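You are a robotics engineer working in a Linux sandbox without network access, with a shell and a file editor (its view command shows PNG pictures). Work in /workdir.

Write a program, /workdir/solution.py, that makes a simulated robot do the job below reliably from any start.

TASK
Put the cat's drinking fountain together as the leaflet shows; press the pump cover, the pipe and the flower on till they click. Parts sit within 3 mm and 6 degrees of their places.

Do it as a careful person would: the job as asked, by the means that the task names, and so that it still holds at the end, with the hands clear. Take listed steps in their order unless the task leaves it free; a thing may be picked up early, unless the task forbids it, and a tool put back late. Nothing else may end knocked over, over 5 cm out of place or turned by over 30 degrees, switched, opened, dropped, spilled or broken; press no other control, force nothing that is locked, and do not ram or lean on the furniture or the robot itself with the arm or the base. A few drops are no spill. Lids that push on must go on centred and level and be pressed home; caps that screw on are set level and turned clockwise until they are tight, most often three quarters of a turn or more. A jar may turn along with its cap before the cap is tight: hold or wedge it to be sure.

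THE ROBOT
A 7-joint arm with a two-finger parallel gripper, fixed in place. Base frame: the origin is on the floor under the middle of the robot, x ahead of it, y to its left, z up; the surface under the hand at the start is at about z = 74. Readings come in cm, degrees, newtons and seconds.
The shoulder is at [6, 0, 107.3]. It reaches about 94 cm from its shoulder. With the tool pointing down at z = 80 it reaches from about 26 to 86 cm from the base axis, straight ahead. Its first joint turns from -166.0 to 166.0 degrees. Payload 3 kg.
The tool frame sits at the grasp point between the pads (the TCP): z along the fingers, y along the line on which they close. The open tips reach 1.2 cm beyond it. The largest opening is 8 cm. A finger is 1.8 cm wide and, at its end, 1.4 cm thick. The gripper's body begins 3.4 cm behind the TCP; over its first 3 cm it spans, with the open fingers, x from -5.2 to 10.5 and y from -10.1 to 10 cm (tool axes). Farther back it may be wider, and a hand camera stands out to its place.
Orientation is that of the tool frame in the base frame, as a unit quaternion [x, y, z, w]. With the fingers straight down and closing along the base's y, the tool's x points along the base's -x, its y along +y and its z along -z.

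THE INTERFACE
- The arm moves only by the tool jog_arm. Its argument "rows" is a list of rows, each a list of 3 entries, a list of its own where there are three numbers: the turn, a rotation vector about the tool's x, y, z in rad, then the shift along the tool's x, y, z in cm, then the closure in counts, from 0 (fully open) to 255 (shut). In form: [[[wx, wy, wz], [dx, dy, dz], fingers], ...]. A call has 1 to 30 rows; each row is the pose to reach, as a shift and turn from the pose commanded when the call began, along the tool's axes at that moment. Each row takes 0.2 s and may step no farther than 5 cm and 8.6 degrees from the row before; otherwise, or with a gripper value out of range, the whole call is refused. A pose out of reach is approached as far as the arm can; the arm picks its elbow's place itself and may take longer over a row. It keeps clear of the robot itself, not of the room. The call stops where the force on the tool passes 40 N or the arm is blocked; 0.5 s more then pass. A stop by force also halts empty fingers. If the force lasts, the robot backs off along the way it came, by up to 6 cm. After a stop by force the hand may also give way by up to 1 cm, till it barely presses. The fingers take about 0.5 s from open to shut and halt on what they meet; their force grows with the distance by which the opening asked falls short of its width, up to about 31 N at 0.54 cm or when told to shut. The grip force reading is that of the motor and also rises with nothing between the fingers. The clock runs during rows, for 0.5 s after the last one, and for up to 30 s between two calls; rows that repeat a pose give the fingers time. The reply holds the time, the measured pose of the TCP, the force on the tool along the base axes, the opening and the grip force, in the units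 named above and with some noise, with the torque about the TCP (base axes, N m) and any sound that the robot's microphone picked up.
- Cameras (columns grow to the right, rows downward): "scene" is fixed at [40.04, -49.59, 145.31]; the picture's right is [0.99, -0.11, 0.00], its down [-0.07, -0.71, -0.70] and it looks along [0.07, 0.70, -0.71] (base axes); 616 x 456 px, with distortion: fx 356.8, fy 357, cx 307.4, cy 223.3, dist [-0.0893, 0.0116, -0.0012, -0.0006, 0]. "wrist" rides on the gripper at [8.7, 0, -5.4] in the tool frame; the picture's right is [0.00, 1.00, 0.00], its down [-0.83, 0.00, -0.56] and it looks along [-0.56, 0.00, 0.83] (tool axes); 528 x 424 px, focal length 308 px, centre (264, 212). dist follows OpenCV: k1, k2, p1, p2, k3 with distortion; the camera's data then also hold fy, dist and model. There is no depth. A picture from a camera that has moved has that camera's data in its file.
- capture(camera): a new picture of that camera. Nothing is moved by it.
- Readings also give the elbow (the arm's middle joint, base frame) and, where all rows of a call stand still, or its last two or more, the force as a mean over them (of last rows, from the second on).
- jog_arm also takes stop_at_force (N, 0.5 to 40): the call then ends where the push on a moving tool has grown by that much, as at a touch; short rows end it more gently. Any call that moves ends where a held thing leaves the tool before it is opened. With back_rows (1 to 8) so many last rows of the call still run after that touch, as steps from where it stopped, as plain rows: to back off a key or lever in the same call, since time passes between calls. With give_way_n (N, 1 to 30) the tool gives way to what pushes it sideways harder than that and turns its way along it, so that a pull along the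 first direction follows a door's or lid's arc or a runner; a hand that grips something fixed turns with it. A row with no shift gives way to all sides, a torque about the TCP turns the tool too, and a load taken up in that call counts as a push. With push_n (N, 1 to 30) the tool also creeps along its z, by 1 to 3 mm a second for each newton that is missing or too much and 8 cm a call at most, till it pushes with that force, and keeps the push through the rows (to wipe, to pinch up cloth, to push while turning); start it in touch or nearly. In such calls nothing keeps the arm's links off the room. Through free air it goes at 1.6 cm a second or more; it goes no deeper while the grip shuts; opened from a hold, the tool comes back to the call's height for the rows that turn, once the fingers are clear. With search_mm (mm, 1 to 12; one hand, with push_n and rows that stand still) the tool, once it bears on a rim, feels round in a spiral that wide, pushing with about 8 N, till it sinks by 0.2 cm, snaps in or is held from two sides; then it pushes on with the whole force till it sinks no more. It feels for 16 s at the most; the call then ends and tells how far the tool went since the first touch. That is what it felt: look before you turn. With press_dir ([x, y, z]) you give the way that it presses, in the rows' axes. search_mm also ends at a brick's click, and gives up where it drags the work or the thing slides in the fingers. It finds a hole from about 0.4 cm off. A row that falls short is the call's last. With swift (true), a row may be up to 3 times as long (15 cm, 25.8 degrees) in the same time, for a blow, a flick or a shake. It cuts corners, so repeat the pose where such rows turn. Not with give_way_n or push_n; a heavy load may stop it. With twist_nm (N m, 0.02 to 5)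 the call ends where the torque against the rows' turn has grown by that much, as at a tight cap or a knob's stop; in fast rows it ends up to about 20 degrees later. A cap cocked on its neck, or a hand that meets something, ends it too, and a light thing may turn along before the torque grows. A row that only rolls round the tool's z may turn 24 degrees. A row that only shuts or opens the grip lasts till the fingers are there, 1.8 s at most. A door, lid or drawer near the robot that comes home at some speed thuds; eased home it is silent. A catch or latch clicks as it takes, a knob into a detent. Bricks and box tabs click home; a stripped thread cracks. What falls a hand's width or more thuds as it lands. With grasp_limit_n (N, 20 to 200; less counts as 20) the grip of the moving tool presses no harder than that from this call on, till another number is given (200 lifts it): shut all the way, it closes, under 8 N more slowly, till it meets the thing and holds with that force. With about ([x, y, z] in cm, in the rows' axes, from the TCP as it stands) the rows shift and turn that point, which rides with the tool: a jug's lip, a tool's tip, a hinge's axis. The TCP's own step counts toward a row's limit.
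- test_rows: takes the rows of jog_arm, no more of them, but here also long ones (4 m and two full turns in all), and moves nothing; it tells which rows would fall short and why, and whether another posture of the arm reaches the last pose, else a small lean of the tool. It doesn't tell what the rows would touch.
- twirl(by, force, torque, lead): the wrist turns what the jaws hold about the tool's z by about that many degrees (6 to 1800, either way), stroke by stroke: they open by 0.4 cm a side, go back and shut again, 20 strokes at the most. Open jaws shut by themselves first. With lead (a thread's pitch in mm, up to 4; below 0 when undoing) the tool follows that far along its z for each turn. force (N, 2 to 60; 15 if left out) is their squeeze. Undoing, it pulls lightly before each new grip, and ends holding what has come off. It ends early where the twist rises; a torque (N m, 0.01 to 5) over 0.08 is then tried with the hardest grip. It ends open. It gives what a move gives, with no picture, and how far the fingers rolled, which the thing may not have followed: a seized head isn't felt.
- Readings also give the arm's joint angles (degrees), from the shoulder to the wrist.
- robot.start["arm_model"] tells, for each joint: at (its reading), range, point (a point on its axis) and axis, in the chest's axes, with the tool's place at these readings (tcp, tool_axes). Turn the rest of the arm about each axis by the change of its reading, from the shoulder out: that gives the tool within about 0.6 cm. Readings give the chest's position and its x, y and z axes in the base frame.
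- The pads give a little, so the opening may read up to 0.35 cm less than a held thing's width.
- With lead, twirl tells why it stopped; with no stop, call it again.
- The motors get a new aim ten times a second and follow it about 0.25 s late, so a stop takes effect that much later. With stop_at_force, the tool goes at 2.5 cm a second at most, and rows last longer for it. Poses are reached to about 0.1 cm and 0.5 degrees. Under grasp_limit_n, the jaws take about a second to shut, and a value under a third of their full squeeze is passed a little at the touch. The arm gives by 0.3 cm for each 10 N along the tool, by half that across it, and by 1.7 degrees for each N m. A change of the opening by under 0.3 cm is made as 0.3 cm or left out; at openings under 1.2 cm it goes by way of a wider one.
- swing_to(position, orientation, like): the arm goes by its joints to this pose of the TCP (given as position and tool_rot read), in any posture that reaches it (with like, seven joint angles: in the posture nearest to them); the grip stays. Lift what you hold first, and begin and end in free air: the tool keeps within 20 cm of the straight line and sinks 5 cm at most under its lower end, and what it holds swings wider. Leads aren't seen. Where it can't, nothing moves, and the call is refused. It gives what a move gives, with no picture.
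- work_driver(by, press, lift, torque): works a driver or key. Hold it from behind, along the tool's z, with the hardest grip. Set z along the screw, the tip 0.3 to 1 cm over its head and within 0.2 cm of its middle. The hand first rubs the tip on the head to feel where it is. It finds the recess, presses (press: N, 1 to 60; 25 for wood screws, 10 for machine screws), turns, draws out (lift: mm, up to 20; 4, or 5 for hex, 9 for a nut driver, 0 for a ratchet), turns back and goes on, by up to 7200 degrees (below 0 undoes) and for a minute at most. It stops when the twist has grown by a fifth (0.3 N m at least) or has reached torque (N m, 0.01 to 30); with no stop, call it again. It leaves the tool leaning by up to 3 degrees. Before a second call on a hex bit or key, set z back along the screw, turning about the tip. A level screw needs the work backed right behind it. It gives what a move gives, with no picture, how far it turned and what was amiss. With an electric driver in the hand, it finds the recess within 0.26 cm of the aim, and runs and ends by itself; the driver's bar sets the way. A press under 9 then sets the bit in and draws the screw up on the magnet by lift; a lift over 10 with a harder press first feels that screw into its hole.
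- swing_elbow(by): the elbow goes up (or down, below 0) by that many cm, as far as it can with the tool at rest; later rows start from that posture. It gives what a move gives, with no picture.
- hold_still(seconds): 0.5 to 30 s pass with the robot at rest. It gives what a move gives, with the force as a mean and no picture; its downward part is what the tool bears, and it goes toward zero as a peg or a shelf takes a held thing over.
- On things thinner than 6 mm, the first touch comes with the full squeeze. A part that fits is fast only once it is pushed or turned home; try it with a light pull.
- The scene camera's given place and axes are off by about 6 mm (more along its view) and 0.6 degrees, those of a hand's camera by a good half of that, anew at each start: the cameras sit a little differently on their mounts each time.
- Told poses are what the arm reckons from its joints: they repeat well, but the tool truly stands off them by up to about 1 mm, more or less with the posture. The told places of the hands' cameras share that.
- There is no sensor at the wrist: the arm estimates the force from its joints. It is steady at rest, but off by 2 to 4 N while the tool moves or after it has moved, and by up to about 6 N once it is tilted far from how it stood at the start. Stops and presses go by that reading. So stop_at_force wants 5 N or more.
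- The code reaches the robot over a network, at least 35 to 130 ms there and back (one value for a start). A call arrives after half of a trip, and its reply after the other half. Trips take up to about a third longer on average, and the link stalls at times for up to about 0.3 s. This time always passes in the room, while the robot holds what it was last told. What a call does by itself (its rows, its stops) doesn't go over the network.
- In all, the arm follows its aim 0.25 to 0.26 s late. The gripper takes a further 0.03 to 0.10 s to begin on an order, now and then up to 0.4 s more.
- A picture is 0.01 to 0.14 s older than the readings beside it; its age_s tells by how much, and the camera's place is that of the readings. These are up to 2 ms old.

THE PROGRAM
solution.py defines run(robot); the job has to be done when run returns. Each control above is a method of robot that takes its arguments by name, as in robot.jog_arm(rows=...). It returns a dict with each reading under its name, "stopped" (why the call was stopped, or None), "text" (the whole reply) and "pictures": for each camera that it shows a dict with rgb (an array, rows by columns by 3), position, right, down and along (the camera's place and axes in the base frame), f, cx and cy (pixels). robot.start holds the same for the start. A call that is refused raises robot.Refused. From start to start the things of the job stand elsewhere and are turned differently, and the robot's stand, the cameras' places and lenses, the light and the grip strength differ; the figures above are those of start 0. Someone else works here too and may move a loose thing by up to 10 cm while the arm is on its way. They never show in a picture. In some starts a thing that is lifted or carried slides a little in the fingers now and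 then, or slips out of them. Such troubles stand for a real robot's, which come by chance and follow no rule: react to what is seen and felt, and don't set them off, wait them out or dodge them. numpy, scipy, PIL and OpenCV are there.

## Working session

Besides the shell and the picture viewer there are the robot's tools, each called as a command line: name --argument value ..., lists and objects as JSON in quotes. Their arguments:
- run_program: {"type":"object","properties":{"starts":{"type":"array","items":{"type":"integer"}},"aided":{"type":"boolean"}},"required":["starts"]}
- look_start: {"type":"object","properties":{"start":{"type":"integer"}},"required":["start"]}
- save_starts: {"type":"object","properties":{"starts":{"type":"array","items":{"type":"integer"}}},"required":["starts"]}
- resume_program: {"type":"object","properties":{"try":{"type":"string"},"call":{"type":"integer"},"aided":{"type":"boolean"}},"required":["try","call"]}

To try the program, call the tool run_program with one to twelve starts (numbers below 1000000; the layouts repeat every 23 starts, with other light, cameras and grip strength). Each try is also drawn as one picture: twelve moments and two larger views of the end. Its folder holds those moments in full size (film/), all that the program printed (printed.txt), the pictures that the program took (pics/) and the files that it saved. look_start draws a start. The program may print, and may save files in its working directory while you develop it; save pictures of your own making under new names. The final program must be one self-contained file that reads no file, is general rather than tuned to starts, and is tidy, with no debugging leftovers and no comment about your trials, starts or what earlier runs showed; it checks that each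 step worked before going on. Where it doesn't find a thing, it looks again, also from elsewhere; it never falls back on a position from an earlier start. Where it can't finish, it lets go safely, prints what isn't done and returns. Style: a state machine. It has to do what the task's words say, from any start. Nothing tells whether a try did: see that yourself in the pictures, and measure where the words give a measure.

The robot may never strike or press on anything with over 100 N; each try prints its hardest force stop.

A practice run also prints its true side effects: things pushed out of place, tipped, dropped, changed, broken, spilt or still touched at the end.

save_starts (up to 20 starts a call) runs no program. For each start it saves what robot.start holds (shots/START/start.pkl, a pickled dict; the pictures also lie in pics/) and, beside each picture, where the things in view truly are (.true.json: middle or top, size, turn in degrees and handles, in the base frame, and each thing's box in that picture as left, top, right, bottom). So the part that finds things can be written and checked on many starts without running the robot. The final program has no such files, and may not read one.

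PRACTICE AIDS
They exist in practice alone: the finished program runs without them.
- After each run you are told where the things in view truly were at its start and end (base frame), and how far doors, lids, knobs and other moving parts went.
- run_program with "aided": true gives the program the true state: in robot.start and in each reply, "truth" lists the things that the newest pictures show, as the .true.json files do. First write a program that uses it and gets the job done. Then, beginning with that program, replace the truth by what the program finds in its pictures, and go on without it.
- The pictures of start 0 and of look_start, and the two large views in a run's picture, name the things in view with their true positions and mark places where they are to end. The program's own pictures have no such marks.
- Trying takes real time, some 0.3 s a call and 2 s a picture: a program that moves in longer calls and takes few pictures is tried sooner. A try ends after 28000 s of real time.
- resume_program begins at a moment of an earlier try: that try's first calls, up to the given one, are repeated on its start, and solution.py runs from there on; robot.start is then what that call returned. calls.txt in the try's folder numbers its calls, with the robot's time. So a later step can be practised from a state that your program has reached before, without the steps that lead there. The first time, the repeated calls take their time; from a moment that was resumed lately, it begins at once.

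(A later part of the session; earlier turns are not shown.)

```bash
cd /workdir && sed -n 140,720p src/e_job.py
```

```text
        for angle in angles if azimuth(self.arm.pose.p) < angles.mean() else angles[::-1]:
            self.travel(Stance.from_polar(r, angle, SURVEY_HEIGHT, lean=lean))
            yield self.eye.look()

    def views_of(self, place, distance, count):
        """Views of a place from several sides, and from farther off if need be."""
        point = place + 1.2 * UP
        for farther, twist in product((0, 5, 11), (0, 90, -90, 45, -45, 135, 180)):
            for lean in (-10, 0, 12, 24, -30):
                stance = Stance(point, azimuth(point) + twist, lean)
                stance = stance.shifted(point - (stance.pose * self.eye.mount).apply((distance + farther) * UP))
                eye = stance.pose.apply(self.eye.mount.p)
                in_view = not hidden(point[None] + UP, eye, self.world.blockers)[0]
                if count and in_view and self.room([stance]) > 1.5 and self.route_to(stance):
                    self.travel(stance)
                    count -= 1
                    yield self.eye.look()
                    break

    def take_stock(self, views, names):
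        """Assigns the named upright things to what the pictures show; returns those that were not found."""
        places, scores = [], {}
        for kind in {kind_of(name) for name in names}:
            for score, pose in sightings(views, kind, TABLE + STAND_TOP * (kind == 'pipe')):
                if score > 0.15:
                    place = next((i for i, p in enumerate(places) if apart(p, pose.p) < 3.0), len(places))
                    places += [pose.p] * (place == len(places))
                    scores.setdefault((kind, place), (score, pose))
        table = np.array([[scores.get((kind_of(name), i), (0.0,))[0] for i in range(len(places))] for name in names])
        missing = list(names)
        for row, place in zip(*linear_sum_assignment(table.reshape(len(names), -1), maximize=True)):
            if table[row, place] > 0:
                self.world.poses[names[row]] = scores[kind_of(names[row]), place][1]
                missing.remove(names[row])
        return missing

    def locate(self, view, pose):
        """Measures the part at or near a pose; returns its pose or None."""
        shape, blockers = self.part.shape, self.blockers(view, self.part.name)
        fit = confirm(view, shape, pose, 1.2, blockers)
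        if fit.support < 0.6:
            other = recognise(view, shape, self.world.without(self.part.name).floor(pose.apply(shape.middle)), blockers)
            fit = other if other.support > fit.support + 0.08 else fit
        return fit.pose if fit.support > 0.4 else None

    def inspect(self, pose):
        """Looks from close by at what seemed to be the part; returns its pose or None."""
        place = self.world.floor(pose.apply(self.part.shape.middle))
        for view in self.views_of(place, 19.0, 2):
            if self.part.kind == 'pipe':
                self.find_stand([view], place)
            found = self.locate(view, pose.shifted(self.world.floor(place) - place))
            if found is not None:
                return found
        return None

    def follow_up(self, view, level, tried):
        """Inspects whatever in a view looks like the part and has not been tried; returns its pose or None."""
        shape, blockers = from_afar(self.part.kind), self.blockers(view)
        fits = [recognise(view, shape, self.world.floor(place), blockers)
                for place in strays(view, shape, blockers, level) if self.table.holds(place)]
        for fit in sorted(fits, reverse=True):
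            place = fit.pose.apply(shape.middle)
            if fit.support > 0.25 and all(apart(place, other) > 2.0 for other in tried):
                tried.append(place)
                pose = self.inspect(fit.pose)
                if pose is not None:
                    return pose
        return None

    def find_stand(self, views, near):
        stand = find_stand(views, near)
        if stand is not None:
            self.world.poses['stand'] = stand

    def in_basin(self):
        basin = self.world.poses['basin']
        return [name for name, pose in self.world.poses.items() if name != 'basin' and apart(pose.p, basin.p) < 8]

    def move_basin(self, shift):
        for name in [*self.in_basin(), 'basin']:
            self.world.poses[name] = self.world.poses[name].shifted(shift * [1, 1, 0])

    def basin_shift(self, view):
        """How far the basin stands from where it was, or None; once the dish hides its rim, the dish tells."""
        name = 'dish' if 'dish' in self.in_basin() else 'basin'
        known = self.world.poses[name]
        fit = measure([view], SHAPES[name], known, FREE if name == 'dish' else FLAT, 1.0, self.blockers(view, name))
        return fit.pose.p - known.p if fit.support > 0.45 else None

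    def over_basin(self):
        """A view from above the basin, and whether the basin shows in it; what is in the basin moves with it."""
        basin, twist = self.world.poses['basin'], 0.0
        if self.due.kind == 'filter':
            twist = wrap(self.world.poses['tray'].yaw + 90 - azimuth(basin.p), 180)
        over = Stance(at_height(basin.p, TABLE + (16.5 if 'pipe' in self.in_basin() else 14.0)),
                      azimuth(basin.p) + twist)
        self.travel(self.roomiest([over.shifted(d * heading(over.yaw)) for d in (3.5, 2, 0, -2)]))
        view = self.eye.look()
        shift = self.basin_shift(view)
        if shift is not None:
            self.move_basin(shift)
        return view, shift is not None

    def look_at_basin(self):
        """A view of the basin from above; if it is gone, it is found anew."""
        view, seen = self.over_basin()
        for sweep in SWEEPS:
            if not seen:
                kind, z = ('dish', self.world.poses['dish'].p[2]) if 'dish' in self.in_basin() else ('basin', TABLE)
                found = sightings(list(self.sweep(*sweep)), kind, z)
                if found and found[0][0] > 0.15:
                    self.move_basin(found[0][1].p - self.world.poses['basin'].p)
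                view, seen = self.over_basin()
        if not seen:
            raise Trouble('the basin is not to be seen')
        return view

    def is_new(self, view, pose):
        """Whether the due part at a pose accounts for what has changed in the basin since the last one went in."""
        return stands_out(view, self.due.shape, pose, self.blockers(view, self.due.name)) > 0.25

    def at_home(self, view, home, support):
        """The pose of the due part if a view of the basin shows it in its place, else None."""
        part = self.due
        freedom = FREE if part.wide else (1.0, 0.3, 0.001) if part.soft else FLAT
        fit = measure([view], part.shape, home, freedom, 0.4, self.blockers(view, part.name))
        there = fit.support > support and np.linalg.norm(fit.pose.p - home.p) < 0.36 and fit.pose.tilt < 4
        return fit.pose if there and self.is_new(view, fit.pose) else None

    def perched(self, view):
        """The pose of the due part if a view of the basin shows it caught above its place, else None."""
        part, blockers = self.due, self.blockers(view)
        tilts, spread = ((8, 16, 24), 6.0) if part.wide else ((15, 32, 50), 0.7)
        rots = Rot.from_euler('ZY', [(0, 0), *product(range(0, 360, 30), tilts)], degrees=True)
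        feet = [at_height(self.home(), TABLE + z) for z in np.arange(part.entry, part.seat, -0.7)[:5]]
        fits = [measure([view], part.shape, Pose(*guess), FREE, spread, blockers) for guess in product(feet, rots)]
        fit = max(measure([view], part.shape, fit.pose, FREE, 0.0, blockers) for fit in sorted(fits)[-4:])
        return fit.pose if fit.support > SURE and self.is_new(view, fit.pose) else None

    def in_sight(self, view, pose):
        blockers = self.world.without('stand').blockers
        return hidden(pose.apply(self.part.shape.points), view.camera.p, blockers).mean() < 0.4

    def unsquashed(self, view):
        """The view in a space that is stretched so far that the soft part in the fingers has its own shape."""
        return replace(view, gap=self.grasp.width, squash=(view.gap + PAD_GIVE) / self.grasp.width)

    def fit_in_hand(self, view, held, lean, freedom, spread):
        """Measures the part from a guess that it has pivoted between the fingers by a lean."""
        guess = view.tool * Pose(np.zeros(3), turn('y', lean)) * held
        return measure([view], self.part.shape, guess, freedom, spread, self.world.without('stand').blockers,
                       view.tool.rot.as_matrix().T[[0, 2]])

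    def check_hold(self, view):
        """Sees whether the part has slid in the fingers, and if so, how it sits now."""
        shape, expected = self.part.shape, self.held.shifted(self.depth_error)
        if self.part.soft:
            view = self.unsquashed(view)
        if not self.in_sight(view, view.tool * expected):
            return
        fit = self.fit_in_hand(view, expected, 0, (0.1, 0.1, 3.0), 0.25)
        if fit.support < 0.7:
            other = max(self.fit_in_hand(view, expected, lean, (0.5, 0.5, 8.0), 1.2) for lean in SLIP_LEANS)
            fit = other if other.support > fit.support + (0.08 if fit.support < 0.55 else 0.2) else fit
        if fit.support < 0.35:
            self.arm.grip(0.0)
            raise Trouble('the part is not to be seen in the fingers')
        seen = squared(view.tool.inv() * fit.pose, shape)
        shift = seen.apply(shape.middle) - expected.apply(shape.middle)
        ray = unit(expected.apply(shape.middle) - self.eye.mount.p)
        deeper, across = shift @ ray, np.linalg.norm(np.cross(shift, ray))
        if across > 0.07 or abs(deeper) > 0.9 or seen.turned_from(self.held) > (1.0 if self.part.wide else 3.5):
            self.held = seen.shifted(-self.depth_error)
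        else:
            self.depth_error = self.depth_error + deeper * ray

    # ------------------------------------------------------------ handling

    def stance_for(self, foot, yaw, lean):
        """The stance that puts the held part's foot at a point."""
        return Stance(foot - Stance(foot, yaw, lean).pose.rot.apply(self.held.p), yaw, lean)

    def let_go(self, gap):
        self.arm.ease_off()
        self.world.poses[self.part.name] = self.arm.pose * self.held
        self.held = None
        self.arm.grip(gap)

    def in_the_way(self):
        """A loose part without which the hand could get at the one that is due, or None."""
        pose = self.world.poses[self.due.name]
        for other in PARTS[len(self.placed) + 1:]:
            if other.name in self.world.poses and apart(self.world.poses[other.name].p, pose.p) < other.shape.size + 12:
                if plan_grasp(self.world.without(self.due.name, other.name), self.due, pose):
                    return other
        return None

    def free_spot(self, landing):
        """Where to put the held part down so that the next grasp is a better one: the stance and the part's pose."""
        part, now = self.part, self.arm.stance
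        due = self.world.poses.get(self.due.name)
        rim = circle(part.shape.size, 0.6, 16)
        for spot in sorted(self.table.spots, key=lambda s: apart(s, self.last_place)):
            gap = self.world.distances(np.vstack([rim, 0.5 * rim]) + spot).min()
            if gap < (1.5 if part.wide else 4.0) or (due is not None and apart(spot, due.p) < part.shape.size + 14):
                continue
            for twist in sorted((now.polar[3], -90, -60, 0, 60, 90, 120, 180), key=lambda t: abs(t - now.polar[3])):
                stance = Stance(at_height(spot, landing.tcp_height), azimuth(spot) + twist, landing.lean)
                room = self.world.clearance([stance.shifted(h * UP) for h in (0.05, 3, 6)], OPEN)
                if room < 1.5 or self.route_to(stance.shifted(3.0 * UP)) is None:
                    continue
                pose = stance.pose * self.held
                place = at_height(pose.apply(part.shape.middle), TABLE)
                yaw = bearing(pose.axis) if landing.rest else pose.yaw
                pose = part.shape.resting(place, part.shape.rests[landing.rest], yaw)
                grasp = plan_grasp(self.world, part, pose, thorough=False)
                if grasp is not None and grasp.regrasps <= landing.rest:
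                    return stance, pose
                if not landing.rest:
                    break
        raise Trouble('there is no free place on the table')

    def put_down(self):
        part, arm = self.part, self.arm
        landing = plan_landing(part.shape, self.held)
        if landing is None:
            raise Trouble('the part cannot be put down as it is held')
        stance, pose = self.free_spot(landing)
        self.carry_low(stance.p)
        self.travel(stance.shifted(3.0 * UP))
        with suppress(Trouble):
            self.check_hold(self.eye.look())
        update = plan_landing(part.shape, self.held)
        if update is not None and update.rest == landing.rest and abs(update.lean - landing.lean) < 15:
            stance = replace(stance, lean=update.lean).at_height(update.tcp_height)
        arm.move(stance.shifted(2.0 * UP))
        if arm.lower(stance.shifted(-0.08 * UP), pace=0.15) and arm.pose.p[2] > stance.p[2] + 1.2:
            self.table.spots = [spot for spot in self.table.spots if apart(spot, stance.p) > part.shape.size + 5]
            raise Trouble('the place is not free')
        self.let_go(self.grasp.opening)
        self.world.poses[part.name] = pose
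        arm.rise(6.0, pace=2.0)

    def home(self):
        """Where the due part's foot is to end."""
        part = self.due
        base = self.world.poses[part.onto]
        if part.kind != 'filter':
            return at_height(base.p, TABLE + part.seat)
        wells = [base.apply([side * WELL_OFFSET, 0, 0]) for side in (1, -1)]
        filled = [self.world.poses[name].p for name in self.placed if kind_of(name) == 'filter']
        well = max(wells, key=lambda w: min([apart(w, p) for p in filled], default=radius(w)))
        return at_height(well, TABLE + part.seat)

    def sits_true(self):
        """Whether the part can be fitted as it now sits in the fingers."""
        grip = self.held.apply((self.part.tips + TIP) * UP)
        return abs(self.level_lean) <= 8 and abs(grip[0]) <= 0.7 and -0.35 < grip[2] < 0.5

    def aim(self, height):
        """The stance that holds the part level with its foot over its home, at a height over the table."""
        if not self.sits_true():
            raise Trouble('the part has slid in the fingers')
        lean = self.level_lean if abs(self.level_lean) > 1.5 else 0.0
        return self.stance_for(at_height(self.home(), TABLE + height), self.seat_yaw, lean)

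    def seat(self, clicks):
        """Lowers the part into its place, feeling for it if it catches on an edge."""
        part, arm = self.part, self.arm
        seat = self.aim(part.seat)
        limit = LOWEST_IN_BASIN + 0.04 * abs(seat.lean)
< truncated lines 273-277 >
...ght(bottom), force=force)
        for feel in ({}, {'search_mm': 3}):
            if arm.pose.p[2] > enough and arm.clicks == clicks:
                arm.hold(6, push_n=8, **feel)
                arm.lower(arm.stance.at_height(bottom))
        if arm.pose.p[2] > enough + 0.05 and arm.clicks == clicks:
            raise Trouble('the part does not go in')

    def slide_on(self):
        """Sets the squeezed ring on the cover and lets it spring back bit by bit, till it is round and slides down."""
        part, arm, shoulder = self.part, self.arm, self.aim(COVER_SHOULDER)
        if arm.lower(shoulder, pace=0.1) and arm.pose.p[2] > shoulder.p[2] + 0.5:
            raise Trouble('the part does not go on')
        centred = Pose(at_height(self.home(), TABLE + COVER_SHOULDER))
        for step in range(-7, 2):
            arm.grip(part.width + 0.35 * step)
            if step in (-4, -3):   # round enough to be measured, and still too narrow to drop
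                ring = measure([self.unsquashed(self.eye.look())], part.shape, centred, (1.0, 0.02, 2.0), 0.8)
                if ring.support > 0.4:
                    arm.settle(arm.stance.shifted((centred.p - ring.pose.p) * [1, 1, 0]))

    def level_ring(self, height):
        """Holds the ring level and centred, with its foot at a height over the table."""
        shape = self.part.shape
        middle = at_height(self.home(), TABLE + height) + shape.middle
        stance = Stance(middle, self.arm.stance.yaw, np.clip(self.level_lean, -BASIN_LEAN, BASIN_LEAN))
        self.arm.move(stance.shifted(middle - (stance.pose * self.held).apply(shape.middle)), pace=0.3)

    def press_home(self, clicks):
        for push in (20, 26, 30):
            if self.arm.clicks == clicks:
                self.arm.hold(10, push_n=push)
        if self.arm.clicks == clicks:
            self.arm.ease_off()
            self.arm.lower(self.arm.stance.shifted(-1.3 * UP), pace=0.06, force=32.0)
        if self.arm.clicks == clicks:
            raise Trouble('it does not click')

    def leave_at_home(self):
        part = self.part
        self.let_go(min(OPEN, part.width + 1.0))
        self.world.poses[part.name] = Pose(self.home(), turn('z', self.world.poses[part.name].yaw))
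        self.seat_yaw = None
        self.arm.rise(4.0, pace=2.0)
        self.arm.spread(OPEN)

    # ------------------------------------------------------------ the states

    def on_survey(self):
        self.arm.grip(OPEN)
        self.arm.keep_elbow_up()
        self.arm.rise(SURVEY_HEIGHT - self.arm.pose.p[2])
        self.world, self.survey_views = World(), []
        for sweep in SWEEPS:
            self.survey_views += self.sweep(*sweep)
            if self.eye.white is None:
                self.eye.learn_colours(self.survey_views)
            leaflet = find_leaflet(self.survey_views)
            if leaflet is not None:
                self.world.poses['leaflet'] = leaflet
            missing = self.take_stock(self.survey_views, ['basin'] + [part.name for part in PARTS])
            if not missing:
                break
        if 'dish' in missing or 'basin' in missing:
            raise Trouble('not found: ' + ', '.join(missing))
        return State.CALIBRATE

    def on_calibrate(self):
        dish, views = self.world.poses['dish'], []
        over = Stance(at_height(dish.p, TABLE + 11.0), azimuth(dish.p))
        high = over.shifted(7 * UP)
        turned = [[replace(over, yaw=over.yaw + twist).shifted(h * UP) for h in (0, 3, 6)] for twist in (-85, 0, 90)]
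        for options in ([high.shifted(5 * heading(over.yaw)), high], *turned):
            self.travel(self.roomiest(options))
            views.append(self.eye.look())
        change, dish = self.eye.calibrate(views, dish)
        for view in self.survey_views:
            view.camera = view.camera * change
        for name, pose in list(self.world.poses.items()):
            nearest = min(self.survey_views, key=lambda v: abs(azimuth(v.tool.p) - azimuth(pose.p)))
            views, spread = (self.survey_views, 0.0) if name == 'leaflet' else ([nearest], 1.2)
            fit = measure(views, from_afar(kind_of(name)), pose, spread=spread)
            if fit.support > 0.4:
                self.world.poses[name] = fit.pose
        self.world.poses['dish'] = dish
        if 'pipe' in self.world.poses:
            self.find_stand(self.survey_views, self.world.poses['pipe'].p)
        self.table = find_table(self.survey_views, [pose.p for pose in self.world.poses.values()])
        self.eye.memory = [*self.survey_views, self.look_at_basin()]
        return State.NEXT

    def on_next(self):
        if len(self.placed) == len(PARTS):
            return State.FINISH
        self.part, self.last_place = self.due, None
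        self.setbacks = self.approaches = 0
        return State.APPROACH

    def on_search(self):
        """Looks for a lost part in the basin if it was lost there, round its last place, then over the whole table."""
        part, near, basin = self.part, self.last_place, self.world.poses['basin']
        pose, tried = None, []
        self.arm.spread(OPEN)
        if part is self.due and near is not None and apart(near, basin.p) < 13:
            view, _ = self.over_basin()
            if not part.clicks and self.at_home(view, Pose(self.home()), SURE) is not None:
                self.world.poses[part.name] = Pose(self.home())
                return State.CHECK
            pose = self.perched(view) or self.follow_up(view, self.world.floor(basin.apply([5, 0, 0]))[2], tried)
        views = chain(() if near is None else self.views_of(at_height(near, TABLE), 30.0, 3),
                      *(self.sweep(*sweep) for sweep in SWEEPS))
        pose = pose or next(filter(None, (self.follow_up(view, TABLE, tried) for view in views)), None)
        if pose is None:
            self.setbacks += 2
            raise Trouble('the part is nowhere to be seen')
        self.world.poses[part.name] = pose
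        return State.APPROACH

    def on_approach(self):
        """Chooses a grasp and measures the part from right above it."""
        part = self.part
        if part.name not in self.world.poses:
            return State.SEARCH
        self.approaches += 1
        if self.approaches > APPROACHES:
            raise Trouble('the part cannot be taken upright')
        others, pose = self.world.without(part.name), self.world.poses[part.name]
        self.last_place = pose.p
        if part.soft and part is self.due and apart(pose.apply(part.shape.middle), self.home()) < 2.0:
            return State.RESEAT
        grasp = plan_grasp(others, part, pose)
        if grasp is None and part is self.due:
            self.part = self.in_the_way() or part
            if self.part is not part:
                return State.APPROACH
        grasp = grasp or plan_drag(others, part, pose)
        if grasp is None:
            del self.world.poses[part.name]
            raise Trouble('the hand cannot get at the part')
        self.arm.spread(OPEN)
        self.travel(grasp.stance.shifted(LOOK_HEIGHT * UP))
        pose = self.locate(self.eye.look(), grasp.pose)
        if pose is None:
            del self.world.poses[part.name]
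            return State.SEARCH
        self.world.poses[part.name] = pose
        shift = pose.apply(part.shape.middle) - grasp.pose.apply(part.shape.middle)
        if np.linalg.norm(shift) > 0.6 or pose.turned_from(grasp.pose) > 6:
            return State.APPROACH
        self.grasp = replace(grasp, stance=grasp.stance.shifted(shift), pose=pose)
        return State.GRASP if grasp.drag is None else State.DRAG

    def on_drag(self):
        arm, stance, drag = self.arm, self.grasp.stance, self.grasp.drag
        arm.grip(0.0)
        arm.move(stance.shifted(1.5 * UP))
        arm.lower(stance.shifted(-1.0 * UP), force=5.0)
        way = [arm.pose.shifted(share * drag) for share in np.linspace(0, 1, 24)]
        arm.jog(way, push_n=6, press_dir=arm.pose.rot.inv().apply(-UP).tolist())
        arm.rise(3.0)
        self.world.poses[self.part.name] = self.grasp.pose.shifted(drag)
        return State.APPROACH

    def on_grasp(self):
        part, arm, grasp = self.part, self.arm, self.grasp
        del self.world.poses[part.name]
        arm.spread(grasp.opening)
        arm.move(grasp.stance.shifted(3.5 * UP))
        if arm.lower(grasp.stance, pace=0.5, force=8.0):
            raise Trouble('the fingers met something on the way down')
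        arm.settle(grasp.stance)
        view, pose = self.eye.look(), grasp.pose
        if self.in_sight(view, pose):
            fit = measure([view], part.shape, pose, (0.03, 0.1, 0.001), 0.2, self.blockers(view))
            if fit.support < 0.35:
                raise Trouble('the part is no longer between the fingers')
            pose = fit.pose
        arm.grip(0.0)
        if not (0.8 if grasp.regrasps or part.soft else grasp.width - 0.6) < arm.gap < grasp.width + 0.3:
            raise Trouble(f'the fingers closed to {arm.gap:.1f} cm')
        self.held, self.depth_error = squared(view.tool.inv() * pose, part.shape), np.zeros(3)
        arm.rise(2.2, pace=1.0)
        self.check_hold(self.eye.look())
        return State.CARRY if part is self.due and not grasp.regrasps and self.sits_true() else State.SET_DOWN

    def on_set_down(self):
        self.put_down()
        self.part = self.due
        if self.seat_yaw is not None:
            self.seat_yaw = None
            self.arm.spread(OPEN)
            self.eye.memory.append(self.look_at_basin())
        return State.APPROACH

    def on_carry(self):
        """Brings the part over its home and sees that the basin is still there, unless the part hides it."""
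        part, home = self.part, self.home()
        twists = [0, 20, -20, 45, -45, 90, -90]
        if part.kind == 'filter':
            twists = wrap(self.world.poses['tray'].yaw - azimuth(home), 180) + np.array([0, 180])
        foot = at_height(home, TABLE + max(part.entry, 7.8) + 2.0)
        hover = self.roomiest([self.stance_for(foot, azimuth(home) + twist, 0.0) for twist in twists])
        self.seat_yaw = hover.yaw
        self.carry_low(hover.p)
        self.travel(hover)
        view = self.eye.look()
        self.check_hold(view)
        shift = np.zeros(3) if part.wide else self.basin_shift(view)
        if shift is None:
            raise Trouble('the basin has been moved')
        if np.linalg.norm(shift[:2]) > 0.2:
            self.move_basin(shift)
        return State.INSERT

    def on_insert(self):
        part, arm, clicks = self.part, self.arm, self.arm.clicks
        entry = self.aim(part.entry + 0.7)
        arm.move(entry.at_height(arm.pose.p[2]), CARRY_PACE)
        if arm.lower(entry, pace=0.5, force=8.0):
            raise Trouble('the part met something on the way down')
        self.check_hold(self.eye.look())
        arm.settle(self.aim(part.entry + 0.4))
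        if part.soft:
            self.slide_on()
        else:
            self.seat(clicks)
        if part.clicks:
            self.press_home(clicks)
        self.leave_at_home()
        return State.CHECK

    def on_reseat(self):
        """Takes the ring, which has caught askew on the cover, so lightly that it stays round, and slides it on."""
        part, arm = self.part, self.arm
        pose, (tips, gap) = self.world.poses.pop(part.name), RING_PINCH
        twist = 25 + wrap(bearing(pose.axis) - azimuth(pose.p) - 25, 180)
        yaws = azimuth(pose.p) + np.array([twist, twist - 180, 0.7 * twist, 0])
        leans = np.clip(-np.degrees(np.arctan2(heading(yaws) @ pose.axis, pose.axis[2])), -BASIN_LEAN, BASIN_LEAN)
        over = self.roomiest([Stance(pose.apply(tips * UP) + (TIP + 3.0) * UP, *turns) for turns in zip(yaws, leans)])
        arm.spread(part.width + 1.6)
        self.travel(over)
        view = self.eye.look()
        fit = measure([view], part.shape, pose, FREE, 0.5, self.blockers(view))
        if fit.support < 0.5:
            raise Trouble('the part has moved')
        self.grasp = Grasp(replace(over, p=fit.pose.apply(tips * UP) + TIP * UP), fit.pose, part.width, arm.gap)
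        arm.lower(self.grasp.stance, pace=0.4, force=8.0)
        arm.grip(gap + 0.5)
        arm.grip(gap)
        self.held = squared(arm.pose.inv() * fit.pose, part.shape)
        arm.rise(max(0.5, TABLE + COVER_SHOULDER - fit.pose.p[2]), pace=0.3)
        self.level_ring(COVER_SHOULDER + 0.5)
        view = self.unsquashed(self.eye.look())
        fit = max(self.fit_in_hand(view, self.held, lean, (0.5, 0.5, 8.0), 0.8) for lean in SLIP_LEANS)
        if fit.support > 0.45:
            self.held = squared(view.tool.inv() * fit.pose, part.shape)
            self.level_ring(COVER_SHOULDER + 0.2)
            arm.lower(arm.stance.shifted(-1.5 * UP), pace=0.1)
        self.leave_at_home()
        return State.CHECK

    def on_check(self):
        """Sees that the part sits in its place, and measures what the next one goes on."""
        part, poses = self.part, self.world.poses
        view = self.look_at_basin()
        pose = self.at_home(view, poses[part.name], SURE if part.soft else 0.4)
        if pose is None:
            self.last_place = poses.pop(part.name).p
            raise Trouble('the part is not in its place')
        poses[part.name] = pose
        if part.kind == 'dish':
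            pipe = measure([view], SHAPES['pipe'], poses['pipe'], FLAT, 0.25, self.blockers(view, 'pipe'))
            poses['pipe'] = pipe.pose if pipe.support > 0.5 else poses['pipe']
        self.placed.append(part.name)
        self.eye.memory.append(self.look_at_basin() if (part.kind == 'filter') != (self.due.kind == 'filter') else view)
        return State.NEXT

    def on_recover(self):
        """Backs away upwards; then puts down what is held, or goes for the part again."""
        arm = self.arm
        if self.table is None:
            return State.SURVEY
        if self.held is not None and arm.gap < 0.6:
            self.held, self.last_place = None, arm.pose.p
        if self.held is None and 0.6 < arm.gap and arm.counts > arm.counts_for(arm.gap) + 3:
            arm.grip(min(OPEN, arm.gap + 1.2))
        arm.ease_off()
        over_basin = apart(arm.pose.p, self.world.poses['basin'].p) < 10
        arm.rise(max(2.0, (CRUISE if over_basin else TABLE + 10) - arm.pose.p[2]), pace=2.0)
        if self.held is not None:
            arm.grip(0.0)
            return State.SET_DOWN
        self.part = self.due
        return State.APPROACH

    def on_finish(self):
        """Lets go of what is held, on a free place or else right where it is, and takes the hand away."""
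        arm = self.arm
        if self.held is not None and arm.gap > 0.6:
            try:
                self.put_down()
            except Trouble:
                arm.lower(arm.stance.at_height(lowest_tcp(round(arm.stance.lean))), pace=0.4)
                self.let_go(min(OPEN, arm.gap + 1.2))
        arm.rise(max(2.0, CRUISE + 8 - arm.pose.p[2]))
```

run_program --starts '[16,17,18,19,20]'

```text
start 16: the program ran to its end; ended at 541 s after 304 calls; force stops 0; side effects: none; picture: runs/051_start16/film.png
truly, at the start (base frame, cm): fountain basin middle [59.0, -14.6, 77.9], turned -103.0 degrees; fountain pump middle [46.5, -8.7, 75.6], turned 2.0 degrees; pump impeller middle [67.1, 28.8, 75.6], turned 80.0 degrees; foam ring middle [43.1, 5.1, 75.1], turned 32.0 degrees; filter tray middle [48.3, -34.0, 75.0], turned -31.0 degrees; carbon filter middle [34.9, -50.8, 74.7], turned 55.0 degrees; carbon filter middle [84.1, -40.3, 74.7], turned -77.0 degrees; drinking dish middle [65.5, 6.7, 75.4], turned -106.0 degrees; pump cover middle [60.2, -45.7, 75.5], turned 50.0 degrees; riser pipe middle [76.9, 18.7, 77.7], turned -110.0 degrees; flower spout middle [59.3, -56.6, 75.2], turned 42.0 degrees
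truly, at the end (base frame, cm): fountain basin middle [59.0, -14.6, 77.9], turned -103.0 degrees; filter tray middle [58.9, -14.6, 80.6], turned -2.0 degrees; carbon filter middle [34.9, -50.8, 74.7], turned 55.0 degrees; carbon filter middle [84.1, -40.3, 74.7], turned -77.0 degrees; drinking dish middle [65.5, 6.7, 75.4], turned -106.0 degrees; riser pipe middle [59.0, -14.7, 82.4], turned -146.0 degrees; flower spout middle [59.3, -56.6, 75.2], turned 42.0 degrees; hairball paste pot middle [92.4, -66.3, 76.8], turned -116.0 degrees; leaflet middle [89.2, -10.4, 87.3], turned -95.0 degrees; catnip bites box middle [88.8, -79.3, 81.0], turned -112.0 degrees
impeller: the part left the fingers
impeller: the part left the fingers
tray: the part is no longer between the fingers
filter 1: the hand cannot get at the part
filter 1: the hand cannot get at the part
filter 1: the hand cannot get at the part
filter 1: the hand cannot get at the part
filter 1: the hand cannot get at the part
filter 1: the hand cannot get at the part
filter 1: the hand cannot get at the part
filter 1: the hand cannot get at the part
filter 1: the hand cannot get at the part
Not done: filter 1, filter 2, dish, flower

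start 17: the program ran to its end; ended at 668 s after 395 calls; force stops 0; side effects: none; picture: runs/051_start17/film.png
truly, at the start (base frame, cm): fountain basin middle [63.8, 35.4, 77.9], turned 34.0 degrees; fountain pump middle [49.5, 56.4, 75.6], turned -104.0 degrees; pump impeller middle [16.2, 50.3, 75.6], turned 60.0 degrees; foam ring middle [33.4, 59.4, 75.1], turned -66.0 degrees; filter tray middle [42.8, 18.3, 75.0], turned -114.0 degrees; carbon filter middle [63.0, -2.2, 74.7], turned 90.0 degrees; carbon filter middle [69.6, 6.1, 74.7], turned -3.0 degrees; drinking dish middle [37.0, 43.8, 75.4], turned -56.0 degrees; pump cover middle [82.1, 24.6, 75.5], turned 154.0 degrees; riser pipe middle [47.5, 68.5, 77.7], turned -73.0 degrees; flower spout middle [84.6, 8.5, 75.2], turned -91.0 degrees; drying stand middle [44.2, 67.4, 75.1], turned -163.0 degrees; leaflet middle [78.1, 53.4, 87.3], turned -54.0 degrees
truly, at the end (base frame, cm): fountain basin middle [63.9, 35.4, 77.9], turned 34.0 degrees; drinking dish middle [63.9, 35.4, 82.6], turned -79.0 degrees; flower spout middle [63.9, 35.4, 85.5], turned -74.0 degrees; leaflet middle [78.1, 53.4, 87.3], turned -54.0 degrees
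ring: the part is not in its place
ring: the part is not in its place
The fountain is assembled.

start 18: the program ran to its end; ended at 606 s after 382 calls; force stops 0; side effects: none; picture: runs/051_start18/film.png
truly, at the start (base frame, cm): fountain basin middle [40.9, 48.6, 77.9], turned -35.0 degrees; fountain pump middle [1.3, 68.0, 75.6], turned -162.0 degrees; pump impeller middle [13.2, 70.4, 75.6], turned -176.0 degrees; foam ring middle [5.9, 78.0, 75.1], turned 44.0 degrees; filter tray middle [60.6, 42.9, 75.0], turned -121.0 degrees; carbon filter middle [29.8, 30.6, 74.7], turned -129.0 degrees; carbon filter middle [74.7, 41.6, 74.7], turned -110.0 degrees; drinking dish middle [14.0, 51.4, 75.4], turned -35.0 degrees; pump cover middle [27.9, 61.4, 75.5], turned -67.0 degrees; riser pipe middle [23.9, 80.1, 77.7], turned -64.0 degrees; flower spout middle [69.4, 27.7, 75.2], turned -125.0 degrees
truly, at the end (base frame, cm): fountain basin middle [40.9, 48.6, 77.9], turned -35.0 degrees; drinking dish middle [41.0, 48.7, 82.6], turned -62.0 degrees; flower spout middle [41.0, 48.7, 85.5], turned -94.0 degrees; leaflet middle [56.3, 76.5, 87.3], turned -45.0 degrees; drying stand middle [20.8, 78.6, 75.1], turned -154.0 degrees
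ring: the part is not in its place
The fountain is assembled.

start 19: the program ran to its end; ended at 550 s after 349 calls; force stops 0; side effects: none; picture: runs/051_start19/film.png
truly, at the start (base frame, cm): fountain basin middle [64.0, 16.5, 77.9], turned -65.0 degrees; fountain pump middle [75.6, 27.2, 75.6], turned -8.0 degrees; pump impeller middle [64.6, 52.7, 75.6], turned 168.0 degrees; foam ring middle [56.4, 56.8, 75.1], turned -169.0 degrees; filter tray middle [70.0, -9.1, 75.0], turned 169.0 degrees; carbon filter middle [76.2, -28.3, 74.7], turned 73.0 degrees; carbon filter middle [91.9, -8.4, 74.7], turned -61.0 degrees; drinking dish middle [52.3, 35.4, 75.4], turned 107.0 degrees; pump cover middle [51.5, 9.0, 75.5], turned -41.0 degrees; riser pipe middle [41.8, 47.6, 77.7], turned -60.0 degrees; flower spout middle [83.1, 15.9, 75.2], turned 52.0 degrees; drying stand middle [38.7, 45.9, 75.1], turned -150.0 degrees
truly, at the end (base frame, cm): fountain basin middle [64.0, 16.5, 77.9], turned -65.0 degrees; drinking dish middle [64.0, 16.5, 82.6], turned 86.0 degrees; flower spout middle [64.0, 16.5, 85.5], turned 27.0 degrees; leaflet middle [95.3, 27.4, 87.3], turned -56.0 degrees
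The fountain is assembled.

start 20: the program ran to its end; ended at 613 s after 378 calls; force stops 0; side effects: none; picture: runs/051_start20/film.png
truly, at the start (base frame, cm): fountain basin middle [61.2, 1.6, 77.9], turned -90.0 degrees; fountain pump middle [41.3, 20.3, 75.6], turned 134.0 degrees; pump impeller middle [72.4, 22.6, 75.6], turned 110.0 degrees; foam ring middle [55.6, 45.6, 75.1], turned 108.0 degrees; filter tray middle [59.4, -24.7, 75.0], turned 2.0 degrees; carbon filter middle [69.2, -44.4, 74.7], turned -154.0 degrees; carbon filter middle [43.2, -35.3, 74.7], turned -62.0 degrees; drinking dish middle [59.4, 22.9, 75.4], turned -87.0 degrees; pump cover middle [75.9, -29.3, 75.5], turned 35.0 degrees; riser pipe middle [73.3, 40.4, 77.7], turned -108.0 degrees; flower spout middle [58.9, -42.7, 75.2], turned -121.0 degrees; drying stand middle [70.0, 41.4, 75.1], turned 162.0 degrees
truly, at the end (base frame, cm): fountain basin middle [61.2, 1.6, 77.9], turned -90.0 degrees; drinking dish middle [61.3, 1.7, 82.6], turned -119.0 degrees; flower spout middle [61.3, 1.7, 85.5], turned -80.0 degrees; leaflet middle [90.5, 2.2, 87.3], turned -83.0 degrees
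cover: the part is no longer between the fingers
ring: the part is not in its place
The fountain is assembled.
```

View /workdir/runs/051_start16/film.png

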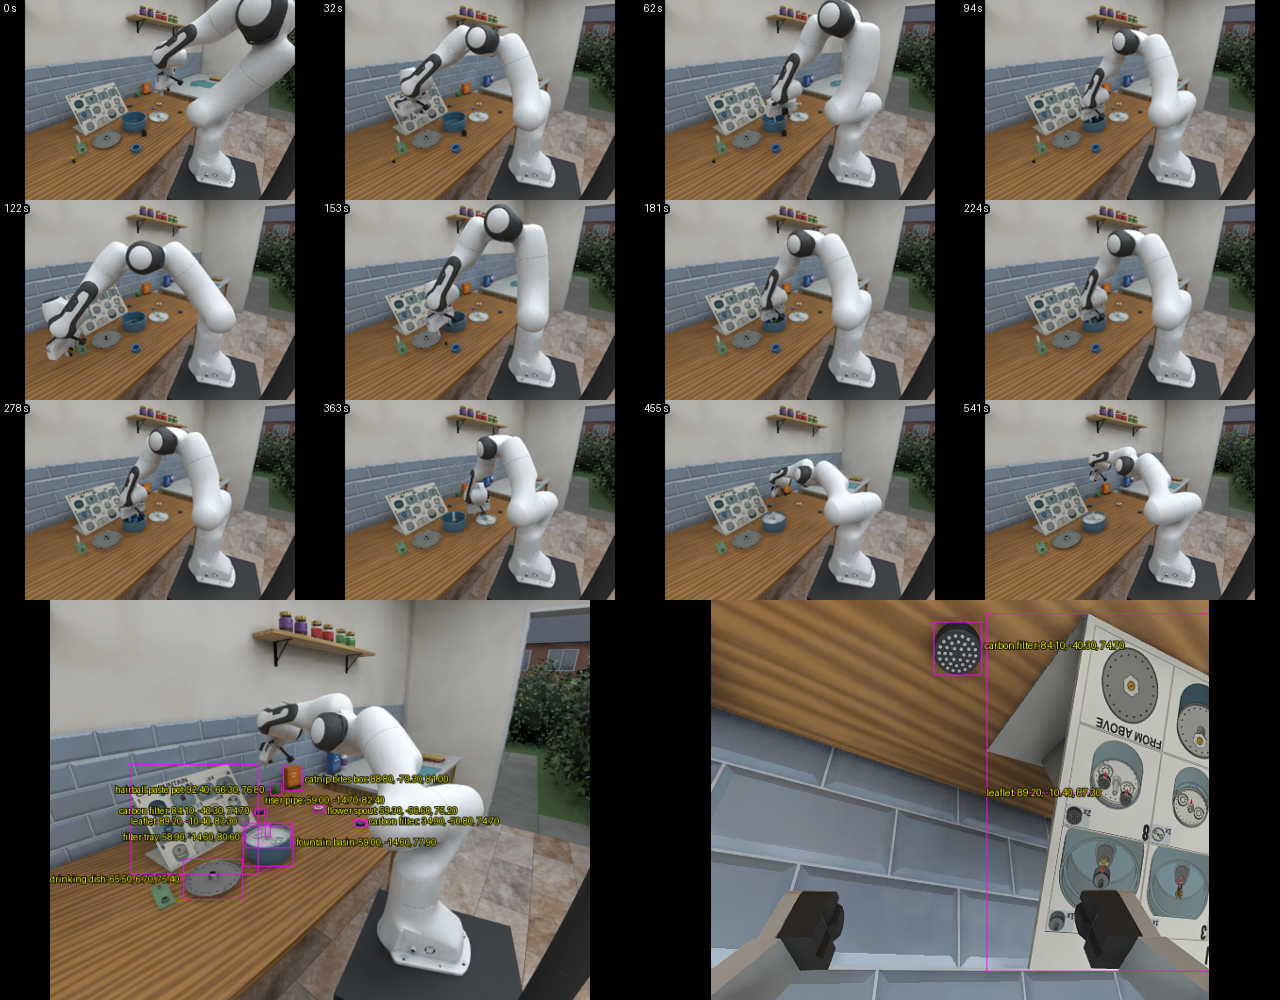

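```bash
cd /workdir && cat src/d_plan.py
```

```text
# ---------------------------------------------------------------- the parts, and how to take and put down each

@dataclass(frozen=True)
class Part:
    name: str
    onto: str       # the thing on which it is centred
    seat: float     # the height of its foot over the table when it is home
    entry: float    # the height of its foot when it can first meet something
    tips: float     # how far over its foot the tips of an upright hand take it
    width: float    # between the fingers there
    hold: float     # how far over its foot a leaning hand takes it
    clicks: bool = False
    soft: bool = False
    reversible: bool = False   # both its ends are alike
    hollow: bool = False       # a finger tip would catch in its open end

    @property
    def kind(self):
        return kind_of(self.name)

    @property
    def shape(self):
        return SHAPES[self.kind]

    @property
    def wide(self):
        return self.shape.size > OPEN / 2


PARTS = (
    Part('pump', 'basin', 0.6, 1.4, 2.3, 3.55, 2.2),
    Part('impeller', 'pump', 1.6, 3.8, 2.3, 2.05, 2.7),
    Part('cover', 'pump', 3.4, 4.8, 0.7, 3.6, 1.4, clicks=True, hollow=True),
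    Part('ring', 'cover', 1.4, 6.5, 0.55, 5.6, 1.3, soft=True, reversible=True, hollow=True),
    Part('pipe', 'cover', 5.3, 6.5, 4.2, 1.6, 5.2, clicks=True, reversible=True),
    Part('tray', 'pipe', 5.6, 11.5, 1.3, 2.75, 1.7),
    Part('filter 1', 'tray', 6.0, 7.8, 0.85, 4.35, 1.1),
    Part('filter 2', 'tray', 6.0, 7.8, 0.85, 4.35, 1.1),
    Part('dish', 'pipe', 7.2, 11.5, 1.7, 3.0, 2.4),
    Part('flower', 'pipe', 10.3, 11.5, 0.85, 4.75, 1.6, clicks=True),
)
LOOK_HEIGHT = 10.0        # over a grasp, from where the part is measured
LOWEST_IN_BASIN = 78.55   # lower, the hand would rest on the rim
FARTHEST_TOUCH = 88.5     # from the shoulder, along the table
TWISTS = np.arange(TURN_RANGE[0] + 5, TURN_RANGE[1], 5.0)
GRASP_LEANS = (0, 8, 14, 20, 25, 28, -8, -14, -20, -26, -32, -38, -43, -47, -50)
ROLLS = (0, -6, 6, -12, 12, -19, 19, -25, 25)
LANDING_LEANS = np.arange(-76.0, 50.0)


@dataclass(frozen=True)
class Grasp:
    stance: Stance
    pose: Pose          # of the part
    width: float
    opening: float
    regrasps: int = 0   # how often the part has to be put down and taken again before it can be fitted
    strain: float = 0.0
    drag: np.ndarray = None   # where the shut fingers only press on its top: how far they pull it


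@dataclass(frozen=True)
class Landing:
    rest: int       # which of the shape's rests the part falls into
    lean: float
    tcp_height: float
    strain: float   # grows as the part stands less true and the hand leans more


def squared(held, shape):
    """A part's pose in the tool frame once the fingers have closed on it and turned it flat against them."""
    axis = held.axis
    flat = unit(axis * ([1, 0, 1] if abs(axis[1]) < 0.71 else [0, 1, 0]))
    rot = Rot.from_rotvec(unit(np.cross(axis, flat)) * np.arccos(np.clip(axis @ flat, -1, 1))) * held.rot
    return Pose(held.apply(shape.middle) * [1, 0, 1] - rot.apply(shape.middle), rot)


def plan_landing(shape, held):
    """The lean that puts a held part down in the best rest that the table leaves the hand room for, or None."""
    downs = heading(LANDING_LEANS)[:, [1, 2, 0]]
    tilts = np.degrees(np.arccos(np.clip(-downs @ held.axis, -1, 1)))
    touching = TABLE + shape.foot_height(tilts) + downs @ held.p
    heights = np.maximum(touching, [lowest_tcp(lean) for lean in LANDING_LEANS])
    for i, rest in enumerate(shape.rests):
        leeway = shape.steady if i == 0 else 22.0
        misfit = np.maximum(abs(tilts - rest) / leeway, (heights - touching) / (leeway / 30))
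        if misfit.min() <= 1:
            strains = np.where(misfit <= 1, 0.5 * misfit + abs(LANDING_LEANS) / 200, np.inf)
            best = strains.argmin()
            return Landing(i, LANDING_LEANS[best], heights[best], strains[best])
    return None


def hand_turns(pose, thorough):
    """Orientations in which to try the hand on a part, as (cost, twist, lean, roll), plainest first."""
    if pose.tilt < 15 or pose.tilt > 165:
        twists = [(0.0, twist) for twist in TWISTS[::1 if thorough else 6]]
    else:
        middle = np.mean(TURN_RANGE)
        twists = [(abs(skew) / 40, middle + wrap(bearing(pose.axis) + side + skew - azimuth(pose.p) - middle))
                  for side in (0, 90, 180, 270) for skew in ((0, -12, 12, -24, 24, -36, 36) if thorough else (0,))]
    return sorted((cost + abs(twist) / 400 + abs(lean) / 90 + abs(roll) / 8, twist, lean, roll)
                  for cost, twist in twists for lean in GRASP_LEANS
                  for roll in (ROLLS if thorough else (0,)))


def grasps(part, pose, twist, lean, roll):
    """The ways of taking a part with the hand so turned."""
    shape, yaw = part.shape, azimuth(pose.p) + twist
    if pose.tilt < 15 and not lean and not roll:
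        stance = Stance(pose.apply(part.tips * UP) + TIP * UP, yaw)
        grasp = Grasp(stance, pose, part.width, min(OPEN, part.width + 1.6))
        yield grasp
        if 0 < LOWEST_IN_BASIN - stance.p[2] < 0.55:
            yield replace(grasp, stance=stance.at_height(LOWEST_IN_BASIN), strain=3.0)
        return
    closing = heading(yaw + 90)
    skew = np.degrees(np.arcsin(min(1.0, abs(pose.axis @ closing))))
    if pose.tilt > 15 and 0 < skew - shape.diagonal / 2 < (90 if part.hollow else 45):
        return   # taken by its corners, the part could turn either way; a hollow one is not taken by its ends either
    ends = [pose] + [pose * Pose(2 * shape.middle, turn('x', 180))] * (part.reversible and pose.tilt > 15)
    for pose in ends:
        pad = pose.apply(shape.middle if skew > 45 else (part.hold if pose.tilt < 110 else 0.8) * UP)
        offsets = pose.apply(shape.points) - pad
        width = part.width if part.wide else 2 * abs(offsets[abs(offsets @ heading(yaw)) < 2.0] @ closing).max()
        opening = round(min(OPEN, width + 1.2), 1)
        stance = Stance(pad, yaw, lean, roll)
        stance = stance.shifted(-0.4 * stance.pose.axis)
        stance = stance.at_height(max(stance.p[2], lowest_tcp(lean, roll, opening) + 0.8 * part.wide))
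        touches = stance.pose.local([pad - width / 2 * closing, pad + width / 2 * closing])
        landing = plan_landing(shape, squared(stance.pose.inv() * pose, shape))
        if landing is not None and abs(touches[:, 0]).max() < 0.8 and touches[:, 2].max() < 1.0:
            yield Grasp(stance, pose, width, opening, 1 + landing.rest, landing.strain)


def plan_grasp(others, part, pose, thorough=True):
    """The grasp that gets a part fitted soonest and has room to spare among the other things, or None."""
    best = (np.inf, None)
    for plain, *turns in hand_turns(pose, thorough):
        if plain >= best[0] - (pose.tilt > 15) * 1.2:
            break
        for grasp in grasps(part, pose, *turns):
            cost = plain + 1.2 * grasp.regrasps + grasp.strain
            if cost < best[0] and grasp.stance.reachable:
                way = [grasp.stance.shifted(h * UP) for h in (0, 2, 5, LOOK_HEIGHT)]
                room = others.clearance(way, grasp.opening)
                cost += 1.5 * max(0.0, 1.3 - room) ** 2 + 0.1 * max(0.0, 2.5 - room)
                if room > 0.1 and cost < best[0] and others.has_way_to(way[-1]):
                    best = (cost, grasp)
    return best[1]


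def plan_drag(others, part, pose):
    """How to pull a part, which the hand cannot get round, with the finger tips to where it can; or None."""
    points = pose.apply(part.shape.points)
    crest = points[points[:, 2] > points[:, 2].max() - 0.15]
    top, nearest = crest.mean(0), min(crest, key=radius)
    top = next((p for p in np.linspace(top, nearest, 7)[:-1] if radius(p) < FARTHEST_TOUCH), nearest)
    drags = [length * heading(azimuth(top) + 180 + angle)
             for angle in (0, -25, 25, -50, 50, -75, 75, -100, 100) for length in (6.0, 9.0)]
    drags = [drag for drag in drags
             if others.distances(np.vstack([points + s * drag for s in np.linspace(0.25, 1, 6)])).min() > 0.3
             and plan_grasp(others, part, pose.shifted(0.8 * drag), thorough=False)]
    best = (0.2, None)
    for _, twist, lean, roll in hand_turns(Pose(top), True) if drags else ():
        stance = Stance(top, azimuth(top) + twist, lean, roll)
        tips = stance.pose.apply([[x, y, TIP] for x in (-0.9, 0.9) for y in (-1.4, 1.4)])
        stance = stance.shifted(top - tips[tips[:, 2] < tips[:, 2].min() + 0.1].mean(0))
        room = others.clearance([stance.shifted(h * UP) for h in (0, 3, 6, LOOK_HEIGHT)], 0.0)
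        for drag in drags if room > best[0] else ():
            least = min(room, others.clearance([stance.shifted(s * drag) for s in (0.3, 0.6, 1.0)], 0.0))
            if least > best[0] and others.has_way_to(stance.shifted(LOOK_HEIGHT * UP)):
                best = (least, Grasp(stance, pose, 0.0, 0.0, drag=drag))
        if best[0] > 1.3:
            break
    return best[1]
```

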